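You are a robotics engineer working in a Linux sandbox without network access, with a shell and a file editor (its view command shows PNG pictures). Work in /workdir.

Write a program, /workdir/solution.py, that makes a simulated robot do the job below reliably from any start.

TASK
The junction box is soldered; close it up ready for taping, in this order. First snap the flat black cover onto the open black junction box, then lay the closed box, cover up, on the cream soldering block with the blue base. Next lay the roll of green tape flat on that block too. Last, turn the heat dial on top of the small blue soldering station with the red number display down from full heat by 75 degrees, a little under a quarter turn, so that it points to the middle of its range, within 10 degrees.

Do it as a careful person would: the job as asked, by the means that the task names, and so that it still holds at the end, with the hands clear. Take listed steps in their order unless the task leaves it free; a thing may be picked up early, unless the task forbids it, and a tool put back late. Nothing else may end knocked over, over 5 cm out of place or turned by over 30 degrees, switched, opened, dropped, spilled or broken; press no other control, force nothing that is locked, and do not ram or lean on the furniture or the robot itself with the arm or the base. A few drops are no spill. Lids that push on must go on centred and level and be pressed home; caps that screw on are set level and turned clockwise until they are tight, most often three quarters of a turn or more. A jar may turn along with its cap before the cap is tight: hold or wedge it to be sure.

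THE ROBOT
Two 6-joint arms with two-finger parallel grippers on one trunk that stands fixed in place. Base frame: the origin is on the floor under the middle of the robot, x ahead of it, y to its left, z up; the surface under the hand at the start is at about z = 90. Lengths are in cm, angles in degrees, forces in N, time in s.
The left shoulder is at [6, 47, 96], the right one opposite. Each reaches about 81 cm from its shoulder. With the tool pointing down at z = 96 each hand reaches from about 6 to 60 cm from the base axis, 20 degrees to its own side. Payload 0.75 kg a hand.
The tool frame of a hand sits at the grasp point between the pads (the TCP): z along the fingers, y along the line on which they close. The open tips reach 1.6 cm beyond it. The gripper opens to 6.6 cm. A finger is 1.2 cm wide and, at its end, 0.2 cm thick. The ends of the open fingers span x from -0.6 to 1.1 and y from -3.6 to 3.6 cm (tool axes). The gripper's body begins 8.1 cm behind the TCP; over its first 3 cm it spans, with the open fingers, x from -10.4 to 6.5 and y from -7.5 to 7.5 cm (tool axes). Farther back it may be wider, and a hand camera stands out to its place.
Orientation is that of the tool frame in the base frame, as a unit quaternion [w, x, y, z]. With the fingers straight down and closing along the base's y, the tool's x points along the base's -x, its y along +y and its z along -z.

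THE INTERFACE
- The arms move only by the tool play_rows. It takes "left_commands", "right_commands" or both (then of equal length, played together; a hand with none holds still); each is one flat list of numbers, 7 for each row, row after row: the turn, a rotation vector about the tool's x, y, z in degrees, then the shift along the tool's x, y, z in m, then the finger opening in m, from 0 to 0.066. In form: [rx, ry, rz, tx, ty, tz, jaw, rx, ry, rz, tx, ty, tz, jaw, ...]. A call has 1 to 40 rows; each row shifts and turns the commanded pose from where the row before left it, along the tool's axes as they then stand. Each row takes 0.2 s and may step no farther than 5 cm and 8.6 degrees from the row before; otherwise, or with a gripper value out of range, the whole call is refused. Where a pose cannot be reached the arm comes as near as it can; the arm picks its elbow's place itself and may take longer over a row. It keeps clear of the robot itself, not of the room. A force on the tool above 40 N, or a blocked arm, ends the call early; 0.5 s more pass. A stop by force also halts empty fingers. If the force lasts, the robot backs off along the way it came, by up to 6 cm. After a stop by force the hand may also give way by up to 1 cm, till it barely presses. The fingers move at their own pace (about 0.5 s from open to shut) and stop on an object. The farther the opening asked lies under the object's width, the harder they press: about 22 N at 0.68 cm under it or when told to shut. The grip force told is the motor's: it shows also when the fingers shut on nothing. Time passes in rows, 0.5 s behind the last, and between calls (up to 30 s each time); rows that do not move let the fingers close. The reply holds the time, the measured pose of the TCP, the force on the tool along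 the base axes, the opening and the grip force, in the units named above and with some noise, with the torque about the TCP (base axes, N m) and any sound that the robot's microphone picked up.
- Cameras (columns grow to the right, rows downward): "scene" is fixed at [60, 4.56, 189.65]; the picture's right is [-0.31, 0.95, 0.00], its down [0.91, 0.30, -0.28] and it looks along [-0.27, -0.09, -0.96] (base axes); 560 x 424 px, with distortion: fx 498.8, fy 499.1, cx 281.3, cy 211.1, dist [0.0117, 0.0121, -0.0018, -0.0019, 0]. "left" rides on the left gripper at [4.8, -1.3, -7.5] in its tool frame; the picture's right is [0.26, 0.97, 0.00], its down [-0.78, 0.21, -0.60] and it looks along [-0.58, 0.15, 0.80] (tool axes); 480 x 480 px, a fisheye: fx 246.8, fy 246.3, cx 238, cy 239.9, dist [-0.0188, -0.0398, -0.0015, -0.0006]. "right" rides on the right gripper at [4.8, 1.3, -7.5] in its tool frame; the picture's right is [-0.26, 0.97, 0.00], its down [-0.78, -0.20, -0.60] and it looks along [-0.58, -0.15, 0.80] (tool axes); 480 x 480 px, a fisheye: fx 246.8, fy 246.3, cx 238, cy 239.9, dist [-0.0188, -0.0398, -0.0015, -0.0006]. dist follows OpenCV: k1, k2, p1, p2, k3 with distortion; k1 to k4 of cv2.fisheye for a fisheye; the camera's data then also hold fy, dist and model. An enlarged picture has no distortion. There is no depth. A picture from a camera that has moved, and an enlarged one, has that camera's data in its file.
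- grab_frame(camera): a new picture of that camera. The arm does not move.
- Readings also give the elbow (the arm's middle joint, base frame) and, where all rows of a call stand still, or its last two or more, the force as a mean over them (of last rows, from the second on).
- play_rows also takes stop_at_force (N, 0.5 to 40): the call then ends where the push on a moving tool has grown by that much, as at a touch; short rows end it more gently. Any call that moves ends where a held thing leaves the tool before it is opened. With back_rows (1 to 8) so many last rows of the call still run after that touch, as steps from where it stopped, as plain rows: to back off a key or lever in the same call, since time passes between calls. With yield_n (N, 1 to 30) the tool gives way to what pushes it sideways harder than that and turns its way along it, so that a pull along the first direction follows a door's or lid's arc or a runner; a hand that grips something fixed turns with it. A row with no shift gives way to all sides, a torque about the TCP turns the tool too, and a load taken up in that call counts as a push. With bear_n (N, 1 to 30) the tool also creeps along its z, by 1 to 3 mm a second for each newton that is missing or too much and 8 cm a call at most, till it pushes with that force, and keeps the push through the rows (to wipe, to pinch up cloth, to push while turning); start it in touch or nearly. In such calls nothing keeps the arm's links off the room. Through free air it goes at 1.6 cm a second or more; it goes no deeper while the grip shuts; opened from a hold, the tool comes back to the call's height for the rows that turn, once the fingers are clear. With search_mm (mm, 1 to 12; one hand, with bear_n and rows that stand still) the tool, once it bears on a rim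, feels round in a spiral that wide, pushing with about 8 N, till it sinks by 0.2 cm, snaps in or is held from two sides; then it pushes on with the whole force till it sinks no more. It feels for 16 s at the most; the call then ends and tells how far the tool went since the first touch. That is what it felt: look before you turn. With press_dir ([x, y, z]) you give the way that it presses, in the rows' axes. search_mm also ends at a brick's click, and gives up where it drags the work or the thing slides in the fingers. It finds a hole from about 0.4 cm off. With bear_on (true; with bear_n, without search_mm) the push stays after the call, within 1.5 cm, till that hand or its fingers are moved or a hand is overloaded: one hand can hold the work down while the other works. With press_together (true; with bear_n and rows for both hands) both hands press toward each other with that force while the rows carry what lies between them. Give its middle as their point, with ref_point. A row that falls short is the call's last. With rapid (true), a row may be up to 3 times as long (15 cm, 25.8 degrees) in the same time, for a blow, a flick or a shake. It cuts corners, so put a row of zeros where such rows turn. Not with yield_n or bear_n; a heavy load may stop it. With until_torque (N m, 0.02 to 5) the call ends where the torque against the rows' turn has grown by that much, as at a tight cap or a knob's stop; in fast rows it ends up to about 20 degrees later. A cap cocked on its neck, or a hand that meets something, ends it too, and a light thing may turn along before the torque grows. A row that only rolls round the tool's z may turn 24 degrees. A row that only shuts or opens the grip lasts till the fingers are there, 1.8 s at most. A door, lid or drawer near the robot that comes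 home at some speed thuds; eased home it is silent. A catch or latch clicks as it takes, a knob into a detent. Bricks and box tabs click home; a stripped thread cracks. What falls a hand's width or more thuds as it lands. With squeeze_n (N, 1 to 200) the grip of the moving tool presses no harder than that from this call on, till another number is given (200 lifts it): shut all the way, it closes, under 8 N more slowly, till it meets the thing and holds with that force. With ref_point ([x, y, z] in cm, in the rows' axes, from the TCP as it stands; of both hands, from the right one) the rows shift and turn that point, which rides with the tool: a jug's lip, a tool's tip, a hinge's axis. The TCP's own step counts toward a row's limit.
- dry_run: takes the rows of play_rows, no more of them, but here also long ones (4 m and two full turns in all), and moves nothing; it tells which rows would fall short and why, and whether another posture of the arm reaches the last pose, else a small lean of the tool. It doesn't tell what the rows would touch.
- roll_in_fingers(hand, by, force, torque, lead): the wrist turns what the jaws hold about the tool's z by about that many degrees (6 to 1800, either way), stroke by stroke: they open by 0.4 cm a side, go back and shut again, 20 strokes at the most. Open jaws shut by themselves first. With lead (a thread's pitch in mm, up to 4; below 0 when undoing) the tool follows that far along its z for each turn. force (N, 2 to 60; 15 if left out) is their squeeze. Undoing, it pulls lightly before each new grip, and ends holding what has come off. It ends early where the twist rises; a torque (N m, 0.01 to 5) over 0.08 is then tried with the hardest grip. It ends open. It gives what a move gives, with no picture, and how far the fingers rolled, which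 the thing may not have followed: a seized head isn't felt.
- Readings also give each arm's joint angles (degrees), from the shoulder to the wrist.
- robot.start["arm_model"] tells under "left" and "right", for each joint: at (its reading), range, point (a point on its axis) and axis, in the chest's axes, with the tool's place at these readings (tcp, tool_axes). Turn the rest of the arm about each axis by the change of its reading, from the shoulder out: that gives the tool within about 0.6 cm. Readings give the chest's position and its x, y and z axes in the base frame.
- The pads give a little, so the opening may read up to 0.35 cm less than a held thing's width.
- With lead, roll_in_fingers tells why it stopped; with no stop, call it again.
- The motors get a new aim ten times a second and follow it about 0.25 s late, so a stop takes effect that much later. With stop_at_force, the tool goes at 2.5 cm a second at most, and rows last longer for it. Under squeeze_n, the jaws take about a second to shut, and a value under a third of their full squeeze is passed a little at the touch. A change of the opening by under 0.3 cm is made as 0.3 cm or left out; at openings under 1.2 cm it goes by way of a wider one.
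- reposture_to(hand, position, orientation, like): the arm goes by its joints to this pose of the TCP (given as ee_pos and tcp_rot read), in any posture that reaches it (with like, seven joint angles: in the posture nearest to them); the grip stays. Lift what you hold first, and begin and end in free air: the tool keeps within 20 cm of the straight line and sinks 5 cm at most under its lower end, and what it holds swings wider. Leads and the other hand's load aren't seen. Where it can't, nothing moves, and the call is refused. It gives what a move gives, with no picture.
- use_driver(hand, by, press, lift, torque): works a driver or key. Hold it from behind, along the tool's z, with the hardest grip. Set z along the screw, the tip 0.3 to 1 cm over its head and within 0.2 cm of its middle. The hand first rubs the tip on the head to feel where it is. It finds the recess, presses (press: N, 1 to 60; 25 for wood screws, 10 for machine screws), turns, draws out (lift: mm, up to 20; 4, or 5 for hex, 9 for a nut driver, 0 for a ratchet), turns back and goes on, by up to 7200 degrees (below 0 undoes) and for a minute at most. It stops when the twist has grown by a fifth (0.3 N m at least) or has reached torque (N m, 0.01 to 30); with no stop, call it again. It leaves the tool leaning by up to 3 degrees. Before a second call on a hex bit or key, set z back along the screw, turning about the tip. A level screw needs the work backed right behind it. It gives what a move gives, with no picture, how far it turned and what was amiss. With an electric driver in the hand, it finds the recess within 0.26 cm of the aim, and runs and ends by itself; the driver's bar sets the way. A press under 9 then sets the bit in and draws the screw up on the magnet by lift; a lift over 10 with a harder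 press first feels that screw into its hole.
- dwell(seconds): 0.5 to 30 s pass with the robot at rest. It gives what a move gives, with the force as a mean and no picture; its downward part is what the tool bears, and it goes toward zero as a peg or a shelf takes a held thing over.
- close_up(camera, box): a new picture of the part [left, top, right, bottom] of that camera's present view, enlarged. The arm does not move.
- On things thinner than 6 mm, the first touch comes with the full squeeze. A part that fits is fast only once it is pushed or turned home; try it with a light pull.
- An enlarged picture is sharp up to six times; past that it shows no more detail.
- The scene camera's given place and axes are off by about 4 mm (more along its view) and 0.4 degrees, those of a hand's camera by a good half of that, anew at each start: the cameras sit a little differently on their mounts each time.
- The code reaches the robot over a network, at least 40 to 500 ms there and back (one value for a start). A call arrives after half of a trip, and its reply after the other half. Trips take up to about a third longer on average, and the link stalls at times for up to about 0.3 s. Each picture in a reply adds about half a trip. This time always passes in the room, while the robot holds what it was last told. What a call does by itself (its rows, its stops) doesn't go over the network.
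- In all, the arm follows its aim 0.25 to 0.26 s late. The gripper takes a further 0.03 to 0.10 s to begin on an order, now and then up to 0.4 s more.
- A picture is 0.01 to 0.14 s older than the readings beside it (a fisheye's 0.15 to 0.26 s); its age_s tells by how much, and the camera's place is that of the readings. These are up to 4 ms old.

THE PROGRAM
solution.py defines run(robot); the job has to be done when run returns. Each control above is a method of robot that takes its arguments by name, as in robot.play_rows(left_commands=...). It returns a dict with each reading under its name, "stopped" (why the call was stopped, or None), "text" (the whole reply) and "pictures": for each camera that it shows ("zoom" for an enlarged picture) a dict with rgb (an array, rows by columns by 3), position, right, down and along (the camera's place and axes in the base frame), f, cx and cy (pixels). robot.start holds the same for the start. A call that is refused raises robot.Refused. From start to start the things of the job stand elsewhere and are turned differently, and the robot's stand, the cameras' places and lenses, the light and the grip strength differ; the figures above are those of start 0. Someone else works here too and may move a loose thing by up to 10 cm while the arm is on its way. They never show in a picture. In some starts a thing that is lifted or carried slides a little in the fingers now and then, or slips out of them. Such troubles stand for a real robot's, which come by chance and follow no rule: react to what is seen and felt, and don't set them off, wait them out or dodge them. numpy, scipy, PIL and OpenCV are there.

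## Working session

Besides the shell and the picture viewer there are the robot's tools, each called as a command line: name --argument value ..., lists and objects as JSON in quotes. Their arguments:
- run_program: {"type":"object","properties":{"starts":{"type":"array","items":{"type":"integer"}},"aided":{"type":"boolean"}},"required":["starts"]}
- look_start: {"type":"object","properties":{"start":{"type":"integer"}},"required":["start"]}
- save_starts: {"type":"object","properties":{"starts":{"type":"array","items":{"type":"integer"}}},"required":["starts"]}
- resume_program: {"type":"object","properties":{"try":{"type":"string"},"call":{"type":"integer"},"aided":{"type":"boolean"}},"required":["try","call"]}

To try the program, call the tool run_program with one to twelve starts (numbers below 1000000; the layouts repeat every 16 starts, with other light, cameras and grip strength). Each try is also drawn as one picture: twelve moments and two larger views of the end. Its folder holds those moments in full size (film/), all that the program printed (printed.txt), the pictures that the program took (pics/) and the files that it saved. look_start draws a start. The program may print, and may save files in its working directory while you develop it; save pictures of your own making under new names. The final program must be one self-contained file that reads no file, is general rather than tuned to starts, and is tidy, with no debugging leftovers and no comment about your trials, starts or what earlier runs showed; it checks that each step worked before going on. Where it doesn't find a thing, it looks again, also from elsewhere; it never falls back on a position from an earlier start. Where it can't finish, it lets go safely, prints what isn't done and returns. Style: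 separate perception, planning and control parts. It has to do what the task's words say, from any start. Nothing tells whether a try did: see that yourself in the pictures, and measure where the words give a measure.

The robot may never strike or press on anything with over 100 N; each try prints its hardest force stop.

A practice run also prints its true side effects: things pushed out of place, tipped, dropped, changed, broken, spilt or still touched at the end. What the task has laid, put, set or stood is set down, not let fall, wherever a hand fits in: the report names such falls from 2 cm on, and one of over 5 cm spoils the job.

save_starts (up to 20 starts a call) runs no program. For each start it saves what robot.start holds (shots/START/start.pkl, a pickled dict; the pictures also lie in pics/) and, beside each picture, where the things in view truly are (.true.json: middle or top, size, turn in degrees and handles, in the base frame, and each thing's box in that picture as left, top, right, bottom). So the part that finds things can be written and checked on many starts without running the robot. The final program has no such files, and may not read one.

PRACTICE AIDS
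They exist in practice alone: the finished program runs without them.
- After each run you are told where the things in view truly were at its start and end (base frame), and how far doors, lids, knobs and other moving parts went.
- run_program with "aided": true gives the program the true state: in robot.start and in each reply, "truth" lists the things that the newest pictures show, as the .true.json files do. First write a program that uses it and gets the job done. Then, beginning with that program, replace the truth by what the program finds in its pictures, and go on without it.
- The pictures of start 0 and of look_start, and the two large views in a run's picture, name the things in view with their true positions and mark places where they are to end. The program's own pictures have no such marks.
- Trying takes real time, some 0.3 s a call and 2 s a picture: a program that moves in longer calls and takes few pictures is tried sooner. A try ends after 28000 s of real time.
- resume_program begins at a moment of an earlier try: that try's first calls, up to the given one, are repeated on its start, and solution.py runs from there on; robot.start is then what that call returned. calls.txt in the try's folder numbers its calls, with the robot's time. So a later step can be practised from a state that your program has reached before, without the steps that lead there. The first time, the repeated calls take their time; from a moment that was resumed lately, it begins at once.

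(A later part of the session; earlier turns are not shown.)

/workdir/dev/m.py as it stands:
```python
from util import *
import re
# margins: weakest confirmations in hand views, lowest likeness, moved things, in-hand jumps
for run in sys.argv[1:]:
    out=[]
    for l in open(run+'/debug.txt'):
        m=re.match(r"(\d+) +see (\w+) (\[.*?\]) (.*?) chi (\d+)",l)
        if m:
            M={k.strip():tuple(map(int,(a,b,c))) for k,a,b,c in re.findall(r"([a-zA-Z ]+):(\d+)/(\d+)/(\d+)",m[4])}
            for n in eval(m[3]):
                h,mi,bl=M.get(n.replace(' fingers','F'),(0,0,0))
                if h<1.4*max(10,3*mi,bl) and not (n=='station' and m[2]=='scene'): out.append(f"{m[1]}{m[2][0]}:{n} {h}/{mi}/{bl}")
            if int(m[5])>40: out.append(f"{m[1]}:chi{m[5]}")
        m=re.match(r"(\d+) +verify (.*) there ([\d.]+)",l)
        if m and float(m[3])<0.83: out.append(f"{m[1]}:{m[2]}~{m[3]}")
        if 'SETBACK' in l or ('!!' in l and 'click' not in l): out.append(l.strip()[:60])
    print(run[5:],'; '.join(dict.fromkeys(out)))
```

```bash
cd /workdir && python3 dev/m.py runs/030_start* | cut -c1-200; cp -r src src_bak4; python3 dev/final.py; sed -n 1,520p solution.py
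```

```text
030_start230 30 !! snap None
030_start231 37 !! snap None
030_start232 36 !! snap None
030_start233 31 !! snap None; 71l:tape 0/66/0; 71 SETBACK the tape is not where it was; 78s:tape 1/137/0
030_start234 14:cover~0.81; 27r:box 8/0/0; 27 SETBACK the box is not where it was; 62 !! snap None; 103l:tape 1/57/14; 103 SETBACK the tape is not where it was; 110s:tape 0/123/14
030_start235 50 !! snap None
030_start316 38 !! snap None
030_start333 33 !! snap None
030_start350 37 !! snap None
030_start367 30 !! snap None
030_start384 34 !! snap None; 102r:station 95/30/15
030_start401 31 !! snap None; 66s:closed box 14/84/50; 69:chi58; 79:chi57
1597 lines; long: [] trailing [] 3 blanks False
unused ['_', '__init__']
[]
"""Close a junction box, lay it and a roll of tape on a soldering block, and turn a heat dial down.

Perception fits shape models to the pictures and keeps one joint estimate of the things, the
cameras and the arms' reading errors. Planning picks grasps and places that are in reach and clear.
Control drives the soft arms. The job at the end strings these together and checks every step.
"""
from collections import namedtuple
from functools import cache, partial
from itertools import dropwhile, product

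import cv2
import numpy as np
from numpy.lib.stride_tricks import sliding_window_view
from scipy import ndimage, optimize
from scipy.spatial.transform import Rotation


# ======================================================================================
# Geometry. Lengths are in cm, angles in degrees, poses are 4 x 4 matrices.
# ======================================================================================

UP = np.array([0.0, 0.0, 1.0])

# The cells of a map of the bench.
CELL = 0.25
MAP_LOW, MAP_HIGH = np.array([16.0, -44.0]), np.array([92.0, 56.0])
MAP = np.stack(np.meshgrid(*(np.arange(a, b, CELL) for a, b in zip(MAP_LOW, MAP_HIGH)), indexing="ij"), -1)


def unit(v):
    v = np.asarray(v, float)
    return v / np.maximum(np.linalg.norm(v, axis=-1, keepdims=True), 1e-12)


def wrap(angle, period=360.0):
    return (angle + period / 2) % period - period / 2


def toward(heading):
    return np.array([np.cos(np.radians(heading)), np.sin(np.radians(heading)), 0.0])


def heading_of(v):
    return np.degrees(np.arctan2(v[..., 1], v[..., 0]))


def angle_between(a, b):
    return np.degrees(np.arccos(np.clip((unit(a) * unit(b)).sum(-1), -1, 1)))


def turn(rotvec):
    return cv2.Rodrigues(np.radians(np.asarray(rotvec, float)))[0]


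def turn_vector(matrix):
    return np.degrees(Rotation.from_matrix(matrix).as_rotvec())


def frame(position=(0, 0, 0), axes=np.eye(3)):
    pose = np.eye(4)
    pose[:3, :3], pose[:3, 3] = axes, position
    return pose


def upright(position, heading):
    return frame(position, turn(UP * heading))


def levelled(pose, height):
    return upright((*pose[:2, 3], height), heading_of(pose[:3, 0]))


def inverse(pose):
    return frame(-pose[:3, :3].T @ pose[:3, 3], pose[:3, :3].T)


def apply(pose, points):
    """The points as moved by a pose, or by each of a stack of poses."""
    origin = pose[:3, 3] if pose.ndim == 2 else pose[..., None, :3, 3]
    return np.asarray(points, float) @ pose[..., :3, :3].swapaxes(-1, -2) + origin


def shifted(pose, shift):
    return frame(pose[:3, 3] + shift, pose[:3, :3])


def nudged(pose, change):
    """The pose after a shift and a turn (six numbers) along its own axes."""
    return pose @ frame(change[:3], turn(change[3:]))


def tilt_of(pose):
    return angle_between(pose[:3, 2], UP)


def apart(first, second):
    """The distance between two poses, seen from above."""
    return np.linalg.norm(first[..., :2, 3] - second[..., :2, 3], axis=-1)


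def difference(start, end):
    """The shift and turn (six numbers, along the axes of start) that lead from start to end."""
    step = inverse(start) @ end
    return np.r_[step[:3, 3], turn_vector(step[:3, :3])]


def proper(axes):
    return Rotation.from_matrix(np.array(axes).T).as_matrix()


def cells(points):
    index = np.rint((points[..., :2] - MAP_LOW) / CELL).astype(int)
    return tuple(np.clip(index[..., axis], 0, MAP.shape[axis] - 1) for axis in (0, 1))


def disc(radius):
    return cv2.getStructuringElement(cv2.MORPH_ELLIPSE, (2 * round(radius / CELL) + 1,) * 2)


def footprint(points):
    hull = cv2.convexHull(np.stack(cells(points)[::-1], -1).astype(np.int32))
    return cv2.fillConvexPoly(np.zeros(MAP.shape[:2], np.uint8), hull, 1)


class Chain:
    """The kinematics of one arm, as its motors read it."""

    MOVING = [0, 1, 3, 4, 5, 6]

    def __init__(self, start, side):
        model = start["arm_model"][side]
        chest = frame(start["chest position"], proper(start["chest axes"]))
        self.rest = np.array(model["at"])[self.MOVING]
        self.points = apply(chest, model["point"])[self.MOVING]
        self.axes = unit(np.array(model["axis"])[self.MOVING]) @ chest[:3, :3].T
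        self.tool = chest @ frame(model["tcp"], proper(model["tool_axes"]))
        self.shoulder = self.points[1]
        stations = [self.shoulder, self.points[2], self.points[4], self.tool[:3, 3]]
        self.upper, self.fore, self.hand = np.linalg.norm(np.diff(stations, axis=0), axis=1)

    def links(self, joints):
        """The tool's pose, and a point on each joint's axis with that axis."""
        motion, points, axes = np.eye(4), [], []
        for point, axis, angle in zip(self.points, self.axes, joints - self.rest):
            points.append(apply(motion, point))
            axes.append(motion[:3, :3] @ axis)
            swing = turn(axis * angle)
            motion = motion @ frame(point - swing @ point, swing)
        return motion @ self.tool, np.array(points), np.array(axes)

    def forward(self, joints):
        return self.links(joints)[0]

    def solve(self, pose, near):
        """The joint angles nearest to the given ones that put the tool at the pose, or close to it."""
        joints = np.array(near, float)
        for _ in range(40):
            tool, points, axes = self.links(joints)
            error = np.r_[pose[:3, 3] - tool[:3, 3],
                          self.hand * np.radians(turn_vector(pose[:3, :3] @ tool[:3, :3].T))]
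            if np.abs(error).max() < 1e-4:
                break
            rates = np.hstack([np.cross(axes, tool[:3, 3] - points), self.hand * axes])
            step = np.degrees(np.linalg.solve(rates @ rates.T + 0.01 * np.eye(6), rates @ error))
            joints += step * min(1.0, 10 / np.abs(step).max())
        return joints

    def torques(self, joints, force):
        """The joint torques (N m) with which the tool exerts the force."""
        tool, points, axes = self.links(joints)
        return np.cross(axes, tool[:3, 3] - points) @ force / 100

    def weight_torques(self, joints):
        """Roughly, the torques (N m) of the arm's own weight about its joints."""
        tool, points, axes = self.links(joints)
        centres = [0.3 * points[1] + 0.7 * points[2], points[2:4].mean(0), points[3:5].mean(0),
                   apply(tool, (0, 0, -15)), apply(tool, (-1.5, 0, -9))]
        torques = np.zeros(6)
        for link, (weight, centre) in enumerate(zip((8, 3.5, 4, 2, 6), centres), 2):
            torques[:link] -= weight * np.cross(axes[:link], centre - points[:link])[:, 2] / 100
        return torques

    def bends(self, poses):
        """How far the elbow and the wrist are from straight, and the roll from its middle, at tool poses."""
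        span = poses[..., :3, 3] - self.hand * poses[..., :3, 2] - self.shoulder
        line, length = unit(span), np.linalg.norm(span, axis=-1, keepdims=True)
        along = np.minimum((length ** 2 + self.upper ** 2 - self.fore ** 2) / (2 * length), self.upper)
        upper = along * line + np.sqrt(self.upper ** 2 - along ** 2) * unit(UP - line * line[..., 2:])
        fore = unit(span - upper)
        roll = wrap(heading_of(poses[..., :3, 1]) - 90 - heading_of(span))
        return angle_between(upper, fore), angle_between(fore, poses[..., :3, 2]), roll

    def line(self, start, end, shares):
        """Tool poses on the straight line between two, turning the way that the roll joint can go."""
        bearings = [heading_of(pose[:3, 3] - self.hand * pose[:3, 2] - self.shoulder) for pose in (start, end)]
        swivel = wrap(bearings[1] - bearings[0]) + self.bends(end)[2] - self.bends(start)[2]
        rest = turn_vector(start[:3, :3].T @ turn(-UP * swivel) @ end[:3, :3])
        return [frame(start[:3, 3] + share * (end[:3, 3] - start[:3, 3]),
                      turn(UP * share * swivel) @ start[:3, :3] @ turn(share * rest)) for share in shares]

    def within_reach(self, pose):
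        """The pose, drawn in toward the shoulder as far as the elbow needs."""
        inward = unit((self.shoulder - pose[:3, 3] + self.hand * pose[:3, 2]) * (1, 1, 0))
        poses = np.array([shifted(pose, inward * way) for way in range(30)])
        return poses[np.argmax(self.bends(poses)[0] >= 28)]


# ======================================================================================
# Shapes. Each is a list of convex parts in the thing's own frame, z = 0 at its foot.
# ======================================================================================

BENCH = 90.0
FULL_GAP = 6.6
SIDES = ("left", "right")

# colour: the contrast that marks the part's outline, or None for a part that only hides others.
Part = namedtuple("Part", "corners bevel colour")


def slab(length, width, low, high, colour, bevel=0.0, corner=0.0, middle=0.0):
    corner = max(corner, bevel)
    ring = [np.array([middle + sx * (length / 2 - corner), sy * (width / 2 - corner), 0])
            + (corner - bevel) * toward(90 * quarter + angle)
            for quarter, (sx, sy) in enumerate([(1, 1), (-1, 1), (-1, -1), (1, -1)])
            for angle in ((0, 45, 90) if corner > bevel else (45,))]
    return Part(np.array([p + UP * z for p in ring for z in (low + bevel, high - bevel)]), bevel, colour)


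def drum(radius, low, high, colour, sides=36, pose=np.eye(4)):
    corners = [radius * toward(360 * k / sides) + UP * z for k in range(sides) for z in (low, high)]
    return Part(apply(pose, corners), 0.0, colour)


def finger_shape(gap):
    """Both fingers in the tool's frame, each from sections given as z, x range and y range."""
    pieces = [("dark", (1.57, (-0.12, 0.84), (0.0, 0.18)), (-1.4, (-1.22, 1.42), (0.31, 1.55))),
              (None, (-1.2, (-1.2, 1.45), (0.25, 1.55)), (-6.5, (-3.0, 2.0), (0.6, 3.2))),
              (None, (-4.0, (-1.0, 2.8), (0.7, 3.0)), (-8.0, (-2.0, 2.8), (0.7, 3.0)))]
    return [Part(np.array([(x, sign * (gap / 2 + y), z) for z, xs, ys in sections for x in xs for y in ys]),
                 0.0, colour) for colour, *sections in pieces for sign in (1, -1)]


def corners_of(shape):
    return np.vstack([part.corners + part.bevel * np.sign(part.corners - part.corners.mean(0)) for part in shape])


def hand_pose(heading, lean, tip):
    """The tool leaning toward the heading and closing level across it, the fingertips' low edge at tip."""
    axes = turn(UP * heading) @ turn((0, -lean, 0)) @ np.diag([-1.0, 1.0, -1.0])
    return frame(np.array(tip) - axes @ FINGERTIP, axes)


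FINGERTIP = np.array([0.84, 0.0, 1.57])
COVER_SEAT = frame((0, 0, 1.37))
TAPE_RADIUS, TAPE_BORE = 3.1, 1.75
BLOCK_TOP = np.array([10.0, 6.0, 2.0])
PANEL_HEIGHT, DIAL_HEIGHT, DIAL_BAR_WIDTH = 7.5, 9.5, 1.05

BOX = [slab(7.0, 3.6, 0, 1.65, "dark", bevel=0.19, corner=0.42),
       drum(0.67, 3.2, 4.94, "dark", sides=12, pose=frame((0, 0, 0.76), turn((0, 90, 0))))]
COVER = [slab(7.3, 3.9, 0.35, 0.7, "dark", bevel=0.1), slab(6.4, 3.0, 0, 0.35, None)]
SHAPES = {
    "box": BOX,
    "cover": COVER,
    "closed box": BOX + [COVER[0]._replace(corners=apply(COVER_SEAT, COVER[0].corners))],
    "tape": [drum(TAPE_RADIUS, 0, 1.9, "green wall"), drum(TAPE_RADIUS, 1.88, 1.9, "green top")],
    "block": [slab(23, 15, 0, 0.42, "blue", bevel=0.2), slab(20.6, 12.5, 0.4, BLOCK_TOP[2], None)],
    "station": [slab(15, 14, 0.3, 7.45, "blue wall", bevel=0.56, middle=3.5),
                slab(14.3, 13.3, 7.48, PANEL_HEIGHT, "slate", middle=3.5),
                slab(4.2, 10.0, PANEL_HEIGHT, 10.3, None, middle=6.5), drum(2.8, PANEL_HEIGHT, DIAL_HEIGHT, None, 12)],
}


# ======================================================================================
# Perception: pictures
# ======================================================================================


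def ramp(values, zero, one):
    return np.clip((values - zero) / (one - zero), 0, 1).astype(np.float32)


class View:
    """One picture, with its camera model and its colours taken against those of the bench."""

    LEVELS = {"dark": (0.22, 0.4), "black": (0.4, 0.9), "blue": (0.1, 0.3), "cream": (0.0, 0.2),
              "slate": (-0.2, -0.1)}

    def __init__(self, camera, picture, white=None):
        self.camera = camera
        self.focal = np.array([picture["f"], picture.get("fy", picture["f"])])
        self.centre = np.array([picture["cx"], picture["cy"]])
        self.distortion = picture.get("dist")
        self.fisheye = picture.get("model") == "fisheye"
        self.pose = frame(picture["position"], proper([picture[k] for k in ("right", "down", "along")]))
        self.size = np.array(picture["rgb"].shape[1::-1])
        levels = np.log(cv2.GaussianBlur(picture["rgb"].astype(np.float32), (0, 0), 0.7) + 25)
        self.white = self._bench_colour(levels) if white is None else white
        red, green, blue = np.moveaxis(levels - self.white, -1, 0)
        light = (red + green + blue) / 3
        greenness = 2 * (green - np.maximum(red, blue))
        self.contrast = {"light": light, "dark": -light, "black": -light, "blue": blue - red, "green": greenness,
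                         "cream": 3 * (red - blue), "red": red - np.maximum(green, blue)}
        # Glossy faces act as mirrors when seen at a slant: walls from above, and tops from a hand.
        if camera in SIDES:
            self.contrast |= {"blue wall": blue - red, "green wall": greenness, "slate": red - blue}
        else:
            self.contrast |= {"green top": greenness, "slate": red - blue - light / 2}

    @staticmethod
    def _bench_colour(levels):
        """The commonest of the brighter, nearly grey colours."""
        colours = levels[::4, ::4].reshape(-1, 3)
        grey = colours[np.ptp(colours, axis=1) <= max(0.25, np.percentile(np.ptp(colours, axis=1), 30))]
        light = grey.mean(1)
        return np.median(grey[light > np.percentile(light, 90) - 0.3], axis=0)

    def pixels(self, points):
        """Where points, given in the camera's frame, lie in the picture."""
        x, y, z = np.moveaxis(points, -1, 0)
        if self.fisheye:
            radius = np.hypot(x, y) + 1e-9
            angle = np.minimum(np.arctan2(radius, z), 1.35)
            scale = angle * np.polyval([*self.distortion[::-1], 1], angle ** 2) / radius
            x, y = x * scale, y * scale
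        else:
            x, y = x / np.maximum(z, 1e-3), y / np.maximum(z, 1e-3)
            if self.distortion is not None:
                k1, k2, p1, p2, k3 = self.distortion
                r2 = x * x + y * y
                scale = np.polyval([k3, k2, k1, 1], r2)
                x, y = (x * scale + 2 * p1 * x * y + p2 * (r2 + 2 * x * x),
                        y * scale + 2 * p2 * x * y + p1 * (r2 + 2 * y * y))
        return np.stack([x, y], -1) * self.focal + self.centre

    def holds(self, pixels, margin=0):
        inside = ((pixels >= margin) & (pixels <= self.size - 1 - margin)).all(-1)
        if self.fisheye:
            inside &= np.linalg.norm(pixels - self.centre, axis=-1) < 0.97 * self.focal[0] - margin
        return inside

    def sample(self, colour, pixels):
        pixels = np.array(pixels, np.float32, ndmin=3)
        return cv2.remap(self.contrast[colour], pixels, None, cv2.INTER_LINEAR, borderMode=cv2.BORDER_REPLICATE)

    def share(self, colour, pixels):
        """From 0 to 1, how clearly the pixels have that colour."""
        return ramp(self.sample(colour, pixels), *self.LEVELS.get(colour, (0.15, 0.4)))

    def edges(self, colour, pixels, normals, reach):
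        """Along each normal, the offset and the strength of the best step out of that colour."""
        steps = np.arange(-np.ceil(reach.max()) - 2, np.ceil(reach.max()) + 2.1, 0.5)
        line = pixels[:, None] + normals[:, None] * steps[:, None]
        beside = (normals[:, ::-1] * (1, -1))[:, None]
        profile = sum(self.sample(colour, line + k * beside) for k in (-1, 0, 1)) / 3
        fall, steps = profile[:, :-4] - profile[:, 4:], steps[2:-2]
        best = 1 + np.argmax((fall * np.exp(-0.5 * (steps / (reach[:, None] + 1)) ** 4))[:, 1:-1], axis=1)
        before, peak, after = (fall[np.arange(len(best)), best + k] for k in (-1, 0, 1))
        between = 0.5 * (before - after) / np.minimum(before - 2 * peak + after, -1e-6)
        return steps[best] + 0.5 * np.clip(between, -1, 1), peak

    def blanks(self, colour, pixels, normals):
        """Where an outline cannot show: that colour lies on both sides, or glare turns the step round."""
        inner, outer = (self.share(colour, pixels + k * normals)[0] for k in (-3, 4))
        before, after = (self.sample(colour, pixels + k * normals)[0] for k in (-2, 2))
        return (np.minimum(inner, outer) > 0.5) | (after - before > 0.1) & (colour == "dark")


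def silhouette(corners, bevel, spacing):
    """Of a convex part in a camera's frame: points on its outline, their outward normals, and the
    planes through the camera that bound it. The spacing is an angle in radians."""
    rays = unit(corners)
    middle = unit(rays.mean(0))
    for _ in range(20):
        if (rays @ middle).min() > 0.1:
            break
        middle = unit(middle + 0.15 * rays[np.argmin(rays @ middle)])
    across = np.linalg.svd(middle[None])[2][1:]
    flat = rays @ across.T / np.maximum(rays @ middle, 0.02)[:, None]
    order = cv2.convexHull((1000 * flat).astype(np.float32), returnPoints=False).ravel()
    starts, ends = corners[order], corners[np.roll(order, -1)]
    planes = unit(np.cross(starts, ends))
    planes *= -np.sign((planes @ rays.mean(0)).sum())
    run = np.r_[0, np.cumsum(np.linalg.norm(unit(starts) - unit(ends), axis=1))]
    marks = np.arange(spacing / 2, run[-1], spacing)
    edge = np.searchsorted(run, marks) - 1
    share = (marks - run[edge]) / np.diff(run)[edge]
    near, far = share * np.linalg.norm(starts[edge], axis=1), (1 - share) * np.linalg.norm(ends[edge], axis=1)
    points = starts[edge] + (near / (near + far))[:, None] * (ends - starts)[edge]
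    return points + bevel * planes[edge], planes[edge], planes


# ======================================================================================
# Perception: one joint estimate of things, cameras and arms
# ======================================================================================

# parent: None for a thing that stands free, else the hand or the thing that it rides on.
Thing = namedtuple("Thing", "shape parent anchor")
Outline = namedtuple("Outline", "name colour points pixels normals")
# blanks: outline points that cannot be judged.
Match = namedtuple("Match", "hits misses blanks")


def lying(shift, swing):
    """The spread of a pose that is level and at a known height."""
    return np.array([shift, shift, 0.005, 0.02, 0.02, swing])


def loose(shift, swing):
    return np.array([shift] * 3 + [swing] * 3)


def pinched(shift, swing, axis):
    """The spread of a pose that can only slide between two jaws and swivel about their axis."""
    return np.r_[shift * np.sqrt(1.01 - axis ** 2), swing * np.sqrt(0.01 + axis ** 2)]


def flaw(match):
    return (match.misses + 0.4 * match.blanks) / match.hits if match.hits >= 10 else np.inf


def refutes(match):
    return match.misses >= max(12, 1.5 * match.hits)


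class Belief:
    """A Gaussian over the things' poses, the cameras' mounts and the arms' joint errors."""

    BACKDROPS = ("block", "station")

    def __init__(self, start):
        self.mean, self.cov, self.slots, self.things = np.zeros(0), np.zeros((0, 0)), {}, {}
        self.chains = {side: Chain(start, side) for side in SIDES}
        self.mounts, self.joints, self.loads, self.last_places = {}, {}, {}, {}
        self.clutter, self.random = np.zeros(MAP.shape[:2]), np.random.default_rng(0)
        self._reset("scene camera", [0.4, 0.4, 0.8, 0.4, 0.4, 0.4])
        for side, chain in self.chains.items():
            self.mounts[side] = inverse(chain.tool) @ View(side, start["pictures"][side]).pose
            self._reset(side + " camera", loose(0.25, 0.3))
            self._reset(side + " flange", loose(0.15, 0.2))
            self._reset(side + " offsets", [1.5, 2.0, 2.0, 3.0, 3.0, 2.5])
            self._reset(side + " sag", [0.01, 0.15, 0.3, 0.6, 0.5, 0.01])
            self.set_posture(side, chain.rest, start[side + "_finger_gap"])

    def _reset(self, name, spread):
        if name not in self.slots:
            self.slots[name] = slice(len(self.mean), len(self.mean) + 6)
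            self.mean, self.cov = np.pad(self.mean, (0, 6)), np.pad(self.cov, (0, 6))
        slot = self.slots[name]
        self.mean[slot] = self.cov[slot] = self.cov[:, slot] = 0
        self.loosen(name, spread)

    def loosen(self, name, spread):
        self.cov[self.slots[name], self.slots[name]] += np.diag(np.square(spread))

    def put(self, name, pose, spread, parent=None):
        """Take it that the thing is at that pose in the base frame, and from now on rides on parent."""
        anchor = inverse(self.pose(parent)) @ pose if parent else pose
        self.things[name] = Thing(SHAPES[name], parent, anchor)
        self._reset(name, spread)

    def forget(self, *names):
        self.things = {name: thing for name, thing in self.things.items() if name not in names}

    def lose(self, *names):
        """Forget the things, all but where they were last."""
        self.last_places.update({name: self.pose(name)[:2, 3] for name in names if name in self.things})
        self.forget(*names)

    def held_by(self, side):
        return next((name for name, thing in self.things.items() if name in SHAPES and thing.parent == side), None)

    def standing(self):
        return [name for name, thing in self.things.items() if not thing.parent]

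    def bodies(self, *left_out):
        """The corners of each convex part of the standing things, but for the named ones."""
        return [apply(self.pose(name), corners_of([part]))
                for name in self.standing() if name not in left_out for part in SHAPES[name]]

    def tops(self, *left_out):
        """A map of the heights of the standing things, but for the named ones."""
        heights = [footprint(corners) * (corners[:, 2].max() - BENCH) for corners in self.bodies(*left_out)]
        return np.max([0 * self.clutter, *heights], axis=0)

    def ground(self, *left_out):
        """The same with the unknown things that clutter the bench."""
        return np.maximum(self.tops(*left_out), self.clutter)

    def play(self, name, shift, swing):
        """The spread of a move of that size, as far as the thing is free to make it."""
        pose, hand = self.pose(name), self.things[name].parent
        if hand:
            return loose(0.04, 0.6) + pinched(shift, swing, self.pose(hand)[:3, 1] @ pose[:3, :3])
        if tilt_of(pose) > 3:
            return loose(0.04 + shift, 0.6 + swing)
        return lying(0.04 + min(shift, 0.2), 0.6 + min(swing, 3.5))

    def set_posture(self, side, joints, gap):
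        way = np.linalg.norm(joints - self.joints.get(side, joints))
        self.loosen(side + " flange", loose(0.012, 0.03) * np.sqrt(way))
        self.joints[side], self.loads[side] = joints, self.chains[side].weight_torques(joints)
        self.things[side + " fingers"] = Thing(finger_shape(gap), side, np.eye(4))
        self._reset(side + " fingers", loose(0.01, 0.05))
        self._reset(side, loose(0.025, 0.08))

    def pose(self, name, state=None):
        """The pose of a thing, or the true pose of a hand's tool, in the base frame."""
        state = self.mean if state is None else state
        if name in SIDES:
            joints = self.joints[name] + self._joint_error(name, self.loads[name], state)
            base = nudged(self.chains[name].forward(joints), state[self.slots[name + " flange"]])
        else:
            _, parent, base = self.things[name]
            base = self.pose(parent, state) @ base if parent else base
        return nudged(base, state[self.slots[name]])

    def _joint_error(self, side, load, state):
        return state[self.slots[side + " offsets"]] + state[self.slots[side + " sag"]] * load
```

```bash
cd /workdir && sed -n 521,1010p solution.py
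```

```text
    def joints_for(self, side, pose, near):
        """The joint readings at which the tool truly is at the pose."""
        chain = self.chains[side]
        true = chain.solve(pose @ inverse(nudged(np.eye(4), self.mean[self.slots[side + " flange"]])), near)
        rough = true - self._joint_error(side, chain.weight_torques(true), self.mean)
        return true - self._joint_error(side, chain.weight_torques(rough), self.mean)

    def camera_pose(self, view, state=None):
        state = self.mean if state is None else state
        given = self.pose(view.camera, state) @ self.mounts[view.camera] if view.camera in SIDES else view.pose
        return nudged(given, state[self.slots[view.camera + " camera"]])

    def observe(self, view, *doubts):
        """Refine the estimate with a picture. Return the things in doubt that it does not confirm, and how
        well each thing's outline matched.

        Each of doubts gives spreads by which certain things may have moved, the smallest first; a later one
        has to fit clearly better. The picture is used only if it confirms all these things."""
        fits = []
        for rank, spreads in enumerate(doubts or [{}]):
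            mean, cov, matches = self._fit_sound(view, spreads)
            flaws = {name: flaw(matches[name]) + 0.15 * rank for name in spreads}
            fits.append((max(flaws.values(), default=0), rank, flaws, mean, cov, matches))
            if min(fits)[0] <= 0.15 * (rank + 1):
                break
        _, _, flaws, mean, cov, matches = min(fits)
        unconfirmed = [name for name in flaws if flaws[name] > 0.55]
        if not unconfirmed:
            self.mean, self.cov = mean, cov
        return unconfirmed, matches

    def try_out(self, view, name):
        """How well the thing's outline can be matched to the picture. The estimate is left as it is."""
        return self._fit(view, [name])[2][name]

    def _fit_sound(self, view, spreads):
        """A fit with those spreads added, which leaves out any other thing that does not match."""
        saved = self.cov.copy()
        for name, spread in spreads.items():
            self.loosen(name, spread)
        names = [name for name, thing in self.things.items() if thing.parent in (None, view.camera)]
        mean, cov, matches = self._fit(view, names)
        sound = [name for name, match in matches.items() if match.misses <= max(0.6 * match.hits, 2)]
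        if len(sound) < len(matches) and set(spreads) <= set(sound):
            mean, cov, better = self._fit(view, sound)
            matches.update(better)
        self.cov = saved
        return mean, cov, matches

    def _fit(self, view, names):
        """Seek edges near the predicted outlines and solve for the state, in ever narrower bands."""
        root = np.linalg.cholesky(self.cov + 1e-10 * np.eye(len(self.mean)))
        change = np.zeros(len(root))
        if view.camera in SIDES:
            change += self._rough(view, [name for name in self.standing() if name in names], None, root)
            held = self.held_by(view.camera)
            change += self._rough(view, [held], held, root) if held in names else 0
        matches = {name: Match(0, 0, 0) for name in names}
        for band in (18, 12, 8, 5, 3, 2, 2):
            state = self.mean + root @ change
            outlines = self._outlines(view, names, state)
            if not outlines:
                return self.mean, self.cov, matches
            owners = np.array([o.name for o in outlines for _ in o.points])
            slopes, scales = self._slopes(view, outlines, state)
            slopes = slopes @ root
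            noise = np.hypot(0.25, 0.015 * scales)
            reach = np.minimum(3 * np.linalg.norm(slopes, axis=1), band) + 2 * noise
            ends = np.cumsum([len(o.points) for o in outlines])
            offsets, strengths = np.hstack([view.edges(o.colour, o.pixels, o.normals, part)
                                            for o, part in zip(outlines, np.split(reach, ends))])
            crowding = np.maximum((owners[:, None] == owners).sum(1) / 20, 1)
            slack = np.maximum(1.5 * noise, reach / 4)
            wanted = offsets + slopes @ change
            for widening in (4, 2, 1, 1, 1):
                misfit = (wanted - slopes @ change) / (widening * slack)
                weights = ramp(strengths, 0.05, 0.2) / (1 + misfit ** 2) ** 2 / (crowding * noise ** 2)
                information = np.eye(len(change)) + slopes.T @ (weights[:, None] * slopes)
                change = np.linalg.solve(information, slopes.T @ (weights * wanted))
        hit = (np.abs(wanted - slopes @ change) < 0.5 + 3 * noise) & (strengths > 0.08)
        blank = np.hstack([view.blanks(o.colour, o.pixels, o.normals) for o in outlines])
        for name in names:
            matches[name] = Match(*(int(kind[owners == name].sum()) for kind in (hit, ~hit & ~blank, ~hit & blank)))
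        return self.mean + root @ change, root @ np.linalg.solve(information, root.T), matches

    def _outlines(self, view, names, state):
        """The stretches of the named things' outlines that nothing known hides."""
        seen_from = inverse(self.camera_pose(view, state))
        parts = []
        for name, thing in self.things.items():
            pose = seen_from @ self.pose(name, state)
            for part in thing.shape:
                corners = apply(pose, part.corners)
                if unit(corners.mean(0))[2] > 0.1:
                    margin = (part.bevel + 0.03) / np.linalg.norm(corners.mean(0))
                    parts.append((name, part, pose, margin, *silhouette(corners, part.bevel, 5 / view.focal[0])))
        outlines = []
        for rank, (name, part, pose, _, points, normals, _) in enumerate(parts):
            if name not in names or part.colour not in view.contrast:
                continue
            pixels = view.pixels(points)
            free = view.holds(pixels, 4)
            for index, (owner, other, _, margin, _, _, planes) in enumerate(parts):
                over = other.colour == part.colour or (index > rank and other.colour in (None, *view.contrast))
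                if index != rank and (over if owner == name else owner not in self.BACKDROPS):
                    blur = 0 if owner == name and other.colour == part.colour else 3 / view.focal[0]
                    free &= (unit(points) @ planes.T).max(1) > margin + blur
            if free.any():
                outward = unit(view.pixels(points + 0.01 * normals) - pixels)
                outlines.append(Outline(name, part.colour, apply(inverse(pose), points[free]), pixels[free],
                                        outward[free]))
        return outlines

    def _rates(self, function, names, state):
        """The derivative of a function of the state, which depends only on what the names stand for."""
        slots = set()
        for name in names:
            while name:
                slots |= {key for key in self.slots if key == name or key.startswith(name + " ")}
                name = self.things[name].parent if name in self.things else None
        value = function(state)
        rates = np.zeros((len(value), len(state)))
        for index in (i for key in slots for i in range(len(state))[self.slots[key]]):
            moved = state.copy()
            moved[index] += 1e-4
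            rates[:, index] = (function(moved) - value) / 1e-4
        return rates

    def _slopes(self, view, outlines, state):
        """How the outline points move along their normals with the state, and their pixels per cm."""
        names = {o.name for o in outlines}
        normals = np.vstack([o.normals for o in outlines])

        def in_camera(state):
            seen_from = inverse(self.camera_pose(view, state))
            poses = {name: seen_from @ self.pose(name, state) for name in names}
            return np.vstack([apply(poses[o.name], o.points) for o in outlines])

        slopes = self._rates(lambda s: (view.pixels(in_camera(s)) * normals).sum(1), names | {view.camera}, state)
        return slopes, view.focal[0] / np.linalg.norm(in_camera(state), axis=1)

    def _rough(self, view, names, pivot, root):
        """Where a group of things is poorly known as the camera sees it: the change of state, in units of
        the spread, that best lays their outlines over their colours. The group turns about the pivot
        thing, or else about the camera."""
        camera = self.camera_pose(view)

        def seen(state):
            return inverse(self.camera_pose(view, state)) @ (self.pose(pivot, state) if pivot else camera)

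        centre = seen(self.mean)
        rates = self._rates(lambda state: difference(centre, seen(state)), [view.camera, pivot], self.mean) @ root
        prior = rates @ rates.T
        if np.trace(prior[:3, :3]) < 0.4:
            return np.zeros(len(root))
        outlines = self._outlines(view, names, self.mean)
        best, spread = np.zeros(6), prior
        for count, depth in ((4000, 7), (1500, 5), (1000, 4), (1000, 3)):
            guesses = np.vstack([best, self.random.multivariate_normal(best, spread, count)])
            poses = np.tile(np.eye(4), (len(guesses), 1, 1))
            poses[:, :3, :3] = Rotation.from_rotvec(guesses[:, 3:], degrees=True).as_matrix()
            poses[:, :3, 3] = guesses[:, :3]
            scores = -0.1 * (guesses * np.linalg.solve(prior, guesses.T).T).sum(1)
            for o in outlines:
                pixels = view.pixels(apply(centre @ poses @ inverse(camera @ centre) @ self.pose(o.name), o.points))
                inner, outer = (view.share(o.colour, pixels + k * depth * o.normals) for k in (-0.7, 1))
                scores += ((inner - outer) * view.holds(pixels, depth)).sum(1)
            good = guesses[np.argsort(-scores)[:25]]
            best, spread = good[0], 0.7 * np.cov(good.T) + 0.002 * prior
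        return rates.T @ np.linalg.solve(prior, best)


# ======================================================================================
# Perception: maps of the bench
# ======================================================================================


def oblong(length, width, middle=0.0):
    return lambda x, y: (np.abs(x - middle) <= length / 2) & (np.abs(y) <= width / 2)


def ring(inner, outer):
    return lambda x, y: (np.hypot(x, y) >= inner) & (np.hypot(x, y) <= outer)


def without(region, *holes):
    return lambda x, y: region(x, y) & ~np.any([hole(x, y) for hole in holes], axis=0)


def terminals(x, y):
    return oblong(1.1, 1.2, 1.4)(np.abs(x), y)


def points_in(region, step):
    x, y = np.mgrid[-128:129, -128:129] * step
    return np.stack([x, y, 0 * x], -1)[region(x, y)]


@cache
def samples_of(region, count=48):
    """Points spread evenly over the region."""
    points = points_in(region, 0.11)
    return points[(np.arange(count) * 0.618034 % 1 * len(points)).astype(int)]


@cache
def sole_of(name, margin):
    """Points spread under a loose thing, out to a margin round it."""
    if name == "tape":
        return points_in(ring(0, TAPE_RADIUS + margin), (TAPE_RADIUS + margin) / 4.2)
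    x, y = np.meshgrid(np.linspace(-1, 1, 9) * (3.6 + margin), np.linspace(-1, 1, 5) * (1.9 + margin))
    gland = [] if name == "cover" else [(4.9 + margin, aside * (0.7 + margin), 0) for aside in (-1, 0, 1)]
    return np.array([*zip(x.ravel(), y.ravel(), 0 * x.ravel()), *gland])


def outline(length, width, height, weight):
    """The pattern of an oblong's four edges."""
    return [(0.6 * weight, "edge along", height, lambda x, y: oblong(length - 0.6, 0.24)(x, np.abs(y) - width / 2)),
            (0.4 * weight, "edge across", height, lambda x, y: oblong(0.24, width - 0.6, length / 2)(np.abs(x), y))]


def cover_face(height):
    """The pattern of the cover: a plain dark oblong with a line of white print."""
    plain = without(oblong(6.2, 2.8), oblong(5.6, 1.7))
    return [(0.2, "dark", height, plain), (-0.5, "edge", height, plain), (0.35, "print", height, oblong(4.2, 0.3)),
            *outline(7.3, 3.9, height, 0.45)]


GLAND = [(0.15, "dark", 0.8, oblong(0.9, 0.9, 4.35)), (-0.1, "dark", 0.8, oblong(0.9, 0.9, -4.35))]
PANEL = without(oblong(13.8, 12.8, 3.5), oblong(4.5, 10, 6.5))

# How each thing looks from above: the period of its heading, and its features. Each of these is given as
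# weight, kind, height and region. A perfect fit scores about 1.
Pattern = namedtuple("Pattern", "period features")
PATTERNS = {
    "tape": Pattern(1, [(1.0, "green", 1.9, ring(2.2, 2.9)), (-0.5, "green", 1.9, ring(0, 1.4)),
                        (-0.5, "green", 1.0, ring(4.0, 4.6))]),
    "block": Pattern(180, [(0.3, "cream", 2.0, oblong(19.5, 11.5)), (-0.7, "blue", 2.0, oblong(20, 12)),
                           (0.8, "blue", 0.4, without(oblong(22.7, 14.7), oblong(21.6, 13.5)))]),
    "box": Pattern(360, [(0.45, "black", 1.2, without(oblong(6.7, 3.3), oblong(5.2, 2.2))),
                         (-0.6, "black", 0.4, terminals), *outline(7.0, 3.6, 1.2, 0.45), *GLAND]),
    "cover": Pattern(180, cover_face(0.7)),
    "closed box": Pattern(360, cover_face(2.07) + GLAND),
    "station": Pattern(360, [(0.7, "dark", PANEL_HEIGHT, PANEL), (-0.4, "blue", PANEL_HEIGHT, PANEL),
                             (0.6, "red", 10.3, oblong(2.6, 7.6, 6.5)),
                             (-0.3, "dark", PANEL_HEIGHT, without(oblong(18, 17, 3.5), oblong(15.5, 14.5, 3.5)))]),
}


class TopView:
    """A picture laid out over the bench as if seen from straight above."""

    REACH = 64  # cells from the middle of the largest pattern to its rim

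    def __init__(self, view, camera_pose):
        self.view, self.camera_pose = view, camera_pose

    def _pixels(self, grid, height, pose=frame(UP * BENCH)):
        return self.view.pixels(apply(inverse(self.camera_pose) @ pose, np.insert(grid, 2, height, axis=-1)))

    def _feature(self, kind, pixels):
        """A function of a thing's heading that tells, from 0 to 1, how clearly each cell of a grid shows
        that kind of feature."""
        seen, light = self.view.holds(pixels), cv2.GaussianBlur(self.view.sample("light", pixels), (0, 0), 0.7)
        slope = np.stack(np.gradient(light, CELL), -1) * seen[..., None]
        if kind in ("edge along", "edge across"):
            def edge(heading):
                axes = turn(UP * (heading + 90 * (kind == "edge along")))[:2, :2].astype(np.float32)
                return ramp(np.abs(slope @ axes) @ np.float32([1, -1]), 0.05, 0.25)
            return edge
        if kind == "edge":
            shares = ramp(np.linalg.norm(slope, axis=-1), 0.1, 0.3)
        elif kind == "print":
            shares = ramp(cv2.morphologyEx(light, cv2.MORPH_TOPHAT, disc(0.75)), 0.02, 0.08) * seen
        else:
            shares = np.where(seen, self.view.share(kind, pixels), np.float32(0.3))
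        return lambda heading: shares

    def likeness(self, name, pose):
        grid = np.moveaxis(np.mgrid[-self.REACH:self.REACH, -self.REACH:self.REACH], 0, -1) * CELL
        return sum(weight * self._feature(kind, self._pixels(grid, height, pose))(0)[region(*grid.T).T].mean()
                   for weight, kind, height, region in PATTERNS[name].features)

    def candidates(self, name, near=None, count=5):
        """The poses on the bench at which the thing fits best, the best first. Those far from near count less."""
        period, features = PATTERNS[name]
        maps = [self._feature(kind, self._pixels(MAP, height)) for _, kind, height, _ in features]
        best, headings = np.full(MAP.shape[:2], -np.inf), np.zeros(MAP.shape[:2])
        for heading in range(0, period, 6):
            scores = 0
            for shares, (weight, _, _, region) in zip(maps, features):
                offsets = np.rint(samples_of(region) @ turn(UP * heading).T / CELL).astype(int) + self.REACH
                windows = sliding_window_view(np.pad(shares(heading), self.REACH), best.shape)
                scores = scores + weight / len(offsets) * sum(windows[x, y] for x, y, _ in offsets)
            headings, best = np.where(scores > best, heading, headings), np.maximum(scores, best)
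        if near is not None:
            best -= 0.3 * ramp(np.linalg.norm(MAP - near, axis=-1), 8, 30)
        for _ in range(count):
            cell = np.unravel_index(np.argmax(best), best.shape)
            if best[cell] < 0.35:
                return
            yield upright((*MAP[cell], BENCH), headings[cell])
            best[np.linalg.norm(MAP - MAP[cell], axis=-1) < 2.0] = -np.inf

    def not_bench(self):
        """The cells that the picture does not show as bare bench."""
        pixels = self._pixels(MAP, 0)
        tinted = np.max([self.view.share(colour, pixels) for colour in ("dark", "blue", "green", "light")], 0) > 0.5
        edged = ndimage.gaussian_gradient_magnitude(self.view.sample("light", pixels), 0.7) > 0.03
        return tinted | edged | ~self.view.holds(pixels)

    def clutter(self, known):
        """Heights of all that stands on the bench apart from the known convex bodies, each guessed from
        the area that it covers. What the picture does not show counts as tall."""
        odd, eye = self.not_bench().astype(np.uint8), self.camera_pose[:3, 3]
        for corners in known:
            shadow = eye + (corners - eye) * (BENCH - eye[2]) / (corners[:, 2:] - eye[2])
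            odd[cv2.dilate(footprint(shadow), disc(1.0)) > 0] = 0
        odd = cv2.morphologyEx(odd, cv2.MORPH_CLOSE, disc(0.5))
        odd = (odd | (self._areas(1 - odd) < 45)) & (self._areas(odd) + 9 * (1 - odd) > 8)
        bulky = cv2.morphologyEx(odd, cv2.MORPH_OPEN, disc(1.5))
        free = self._areas(1 - bulky)
        bench = (MAP > np.percentile(MAP[free == free.max()], 1, axis=0) + 1).all(-1)
        heights = np.interp(self._areas(bulky & bench), (70, 110, 350, 450), (4.3, 7.5, 7.5, 17))
        return cv2.erode(np.where(bench, np.where(bulky, heights, odd), 0.5), disc(0.25))

    @staticmethod
    def _areas(mask):
        labels = ndimage.label(mask)[0]
        return np.bincount(labels.ravel())[labels] * (labels > 0) * CELL ** 2


# ======================================================================================
# Perception: looking
# ======================================================================================


class Eyes:
    """Takes pictures and keeps the belief up to date with them."""

    def __init__(self, robot, belief):
        self.robot, self.belief = robot, belief
        self.scene = View("scene", robot.start["pictures"]["scene"])

    def view(self, camera):
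        view = View(camera, self.robot.grab_frame(camera=camera)["pictures"][camera])
        if camera == "scene":
            self.scene = view
        return view

    def close_up(self, points):
        """An enlarged scene picture round the points."""
        pixels = self.scene.pixels(apply(inverse(self.belief.camera_pose(self.scene)), points))
        half = max(9.0, *(np.ptp(pixels, axis=0) / 2 + 10) / (4, 3)) * np.array([4, 3])
        middle = np.clip((pixels.min(0) + pixels.max(0)) / 2, half, self.scene.size - half)
        box = np.r_[middle - half, middle + half].astype(int).tolist()
        return View("scene", self.robot.close_up(camera="scene", box=box)["pictures"]["zoom"], self.scene.white)

    def find_fingers(self, side):
        """Fit a hand camera's mount to its fingers. The lighter of two pictures hides dark things behind them."""
        picture = self.robot.grab_frame(camera=side)["pictures"][side]
        lighter = np.maximum(picture["rgb"], self.robot.start["pictures"][side]["rgb"])
        self.belief.observe(View(side, {**picture, "rgb": lighter}), {side + " fingers": loose(0, 0)})

    def survey(self, names, camera="scene"):
        """Confirm or find the things with one camera. Return those that are missing."""
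        belief, view = self.belief, self.view(camera)
        if camera in SIDES:
            belief.observe(view)
        verdicts = {name: self._verify(name, self._closer(view, name, belief.pose(name)))
                    for name in names if name in belief.things}
        hidden = {name: belief.pose(name) for name in verdicts if verdicts[name] == "unclear"}
        lost = [name for name in names if verdicts.get(name) != "there"]
        belief.lose(*lost)
        for name in lost:
            if not self._find(name, view) and name in hidden:
                belief.put(name, hidden[name], lying(0.3, 4))
        return [name for name in names if name not in belief.things]

    def find_box_under_cover(self):
        """Near its last place, an open box on which the cover lies loose looks like a closed one."""
        belief = self.belief
        if "box" in belief.last_places and self._find("closed box", self.scene):
            if np.linalg.norm(belief.pose("closed box")[:2, 3] - belief.last_places["box"]) < 3:
                belief.put("box", belief.pose("closed box"), lying(0.3, 4))
            belief.forget("closed box")

    def map_clutter(self):
        self.belief.clutter = self._from_above(self.scene).clutter(self.belief.bodies())

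    def unsure_ground(self, side):
        """The cells that a hand's camera does not show as bare bench."""
        return self._from_above(self.view(side)).not_bench()

    def _from_above(self, view):
        return TopView(view, self.belief.camera_pose(view))

    def _closer(self, view, name, pose):
        return self.close_up(apply(pose, corners_of(SHAPES[name]))) if view.camera == "scene" else view

    def _find(self, name, view):
        def hits(pose):
            self.belief.put(name, *self._resting(name, pose, self.belief.camera_pose(view)[:3, 3]))
            return self.belief.try_out(closer, name).hits

        for pose in self._from_above(view).candidates(name, self.belief.last_places.get(name)):
            if view.camera in SIDES and self.belief.clutter[cells(pose[:3, 3])] > PANEL_HEIGHT:
                continue
            closer = self._closer(view, name, pose)
            if name in ("box", "closed box"):  # A dark neighbour can pass for the gland.
                pose = max(pose, pose @ upright((0, 0, 0), 180), key=hits)
            if hits(pose) and self._verify(name, closer) == "there":
                return True
            self.belief.forget(name)
        return False

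    def _verify(self, name, view):
        saved = self.belief.mean, self.belief.cov.copy()
        unconfirmed, matches = self.belief.observe(view, {name: lying(0.2, 1.6)})
        if not unconfirmed and self._from_above(view).likeness(name, self.belief.pose(name)) > 0.7:
            return "there"
        self.belief.mean, self.belief.cov = saved
        return "gone" if refutes(matches[name]) else "unclear"

    def _resting(self, name, pose, eye):
        """The pose and its spread for a thing seen as if on the bench, once it rests on what is under it."""
        if name in Belief.BACKDROPS:
            return pose, lying(1.5, 3)
        heights, sole = self.belief.tops(name), sole_of(name, -0.4)
        for _ in range(2):
            under = heights[cells(apply(pose, sole))]
            *slope, foot = optimize.linprog([0, 0, 1], A_ub=-(sole + UP), b_ub=-under, bounds=(None, None)).x
            pose = shifted(pose, (eye - pose[:3, 3]) * (BENCH + foot - pose[2, 3]) / (eye[2] - pose[2, 3]))
        if np.ptp(under) < 0.1:
            return pose, lying(1.5, 3)
        return nudged(pose, np.r_[0, 0, 0, np.degrees(np.arctan([slope[1], -slope[0], 0]))]), loose(0.5, 6)

    def dial_angle(self):
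        """Where the dial's white mark points, counter-clockwise from the middle of its range, or None."""
        view = self.close_up(apply(self.belief.pose("station"), SHAPES["station"][1].corners))
        self.belief.observe(view, {"station": lying(0.03, 0.2)})
        seen = inverse(self.belief.camera_pose(view)) @ self.belief.pose("station")
        grid = np.insert(np.mgrid[-80:81, -80:81].T * 0.03, 2, DIAL_HEIGHT, axis=-1)
        light = np.exp(view.sample("light", view.pixels(apply(seen, grid))))
        labels, count = ndimage.label(light > np.percentile(light, (50, 99.5)).mean())
        for patch in (grid[labels == label][:, :2] for label in range(1, count + 1)):
            spreads, axes = np.linalg.eigh(np.cov(patch.T, bias=True))
            along = axes[:, 1] @ patch.mean(0)
            if np.allclose(12 * spreads, (0.1, 2.0), rtol=0.4, atol=0.12) and abs(abs(along) - 1.08) < 0.5:
                return float(heading_of(axes[:, 1] * along))
        return None


# ======================================================================================
# Planning. Costs add up; 1 is a slight drawback, UNFIT rules a choice out.
# ======================================================================================

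UNFIT = 1000.0
RISKY = 60.0
REGRASP_COST = 6.0
CRUISE_HEIGHT = 18.0
HOVER = 1.8

# pose: of the tool in the thing's frame. width: what the shut fingers then read.
Grasp = namedtuple("Grasp", "pose opening width cost")
Places = namedtuple("Places", "poses costs")
Transfer = namedtuple("Transfer", "cost name side grasp place")


@cache
def grasps_of(name):
    """The tape is taken by its wall, the others across their width, and the open box also by its gland."""
    leans = (-8, 0, 10, 18, 26, 33, 40, 47)
    if name == "tape":
        wall = TAPE_RADIUS - TAPE_BORE
        asides = np.array([1, -1]) * (TAPE_BORE + wall / 2 + 0.1)
        return [Grasp(upright((0, 0, 0), heading) @ hand_pose(0, lean, (0.025 * lean - 0.5, aside, 0.5)),
                      wall + room, wall, (lean / 25) ** 2 + 2 * (2.2 - room))
                for heading, aside, lean, room in product(range(0, 360, 30), asides, leans[1:-1], (2.2, 1.4))]
    width, height = {"cover": (3.85, 0.08), "box": (3.6, 0.4), "closed box": (3.75, 0.5)}[name]
    grasps = [Grasp(hand_pose(heading, lean, (along, 0, height + max(0.004 * lean, -0.017 * lean))),
                    width + room, width, ((lean - 12) / 30) ** 2 + along ** 2 + 3 * (1.4 - room))
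              for heading, lean, along, room in product((0, 180), leans, (0, 1, -1, 2, -2), (1.4, 0.8))]
    if name == "box":
        grasps += [Grasp(hand_pose(180, lean, (4.9, 0, 0.3)), 2.6, 1.2, 5) for lean in leans[1:-1]]
        grasps += [Grasp(hand_pose(0, lean, (4.2, 0, 0.4)), 2.6, 1.2, 5) for lean in leans[:3]]
    return grasps


def hand_points(opening):
```

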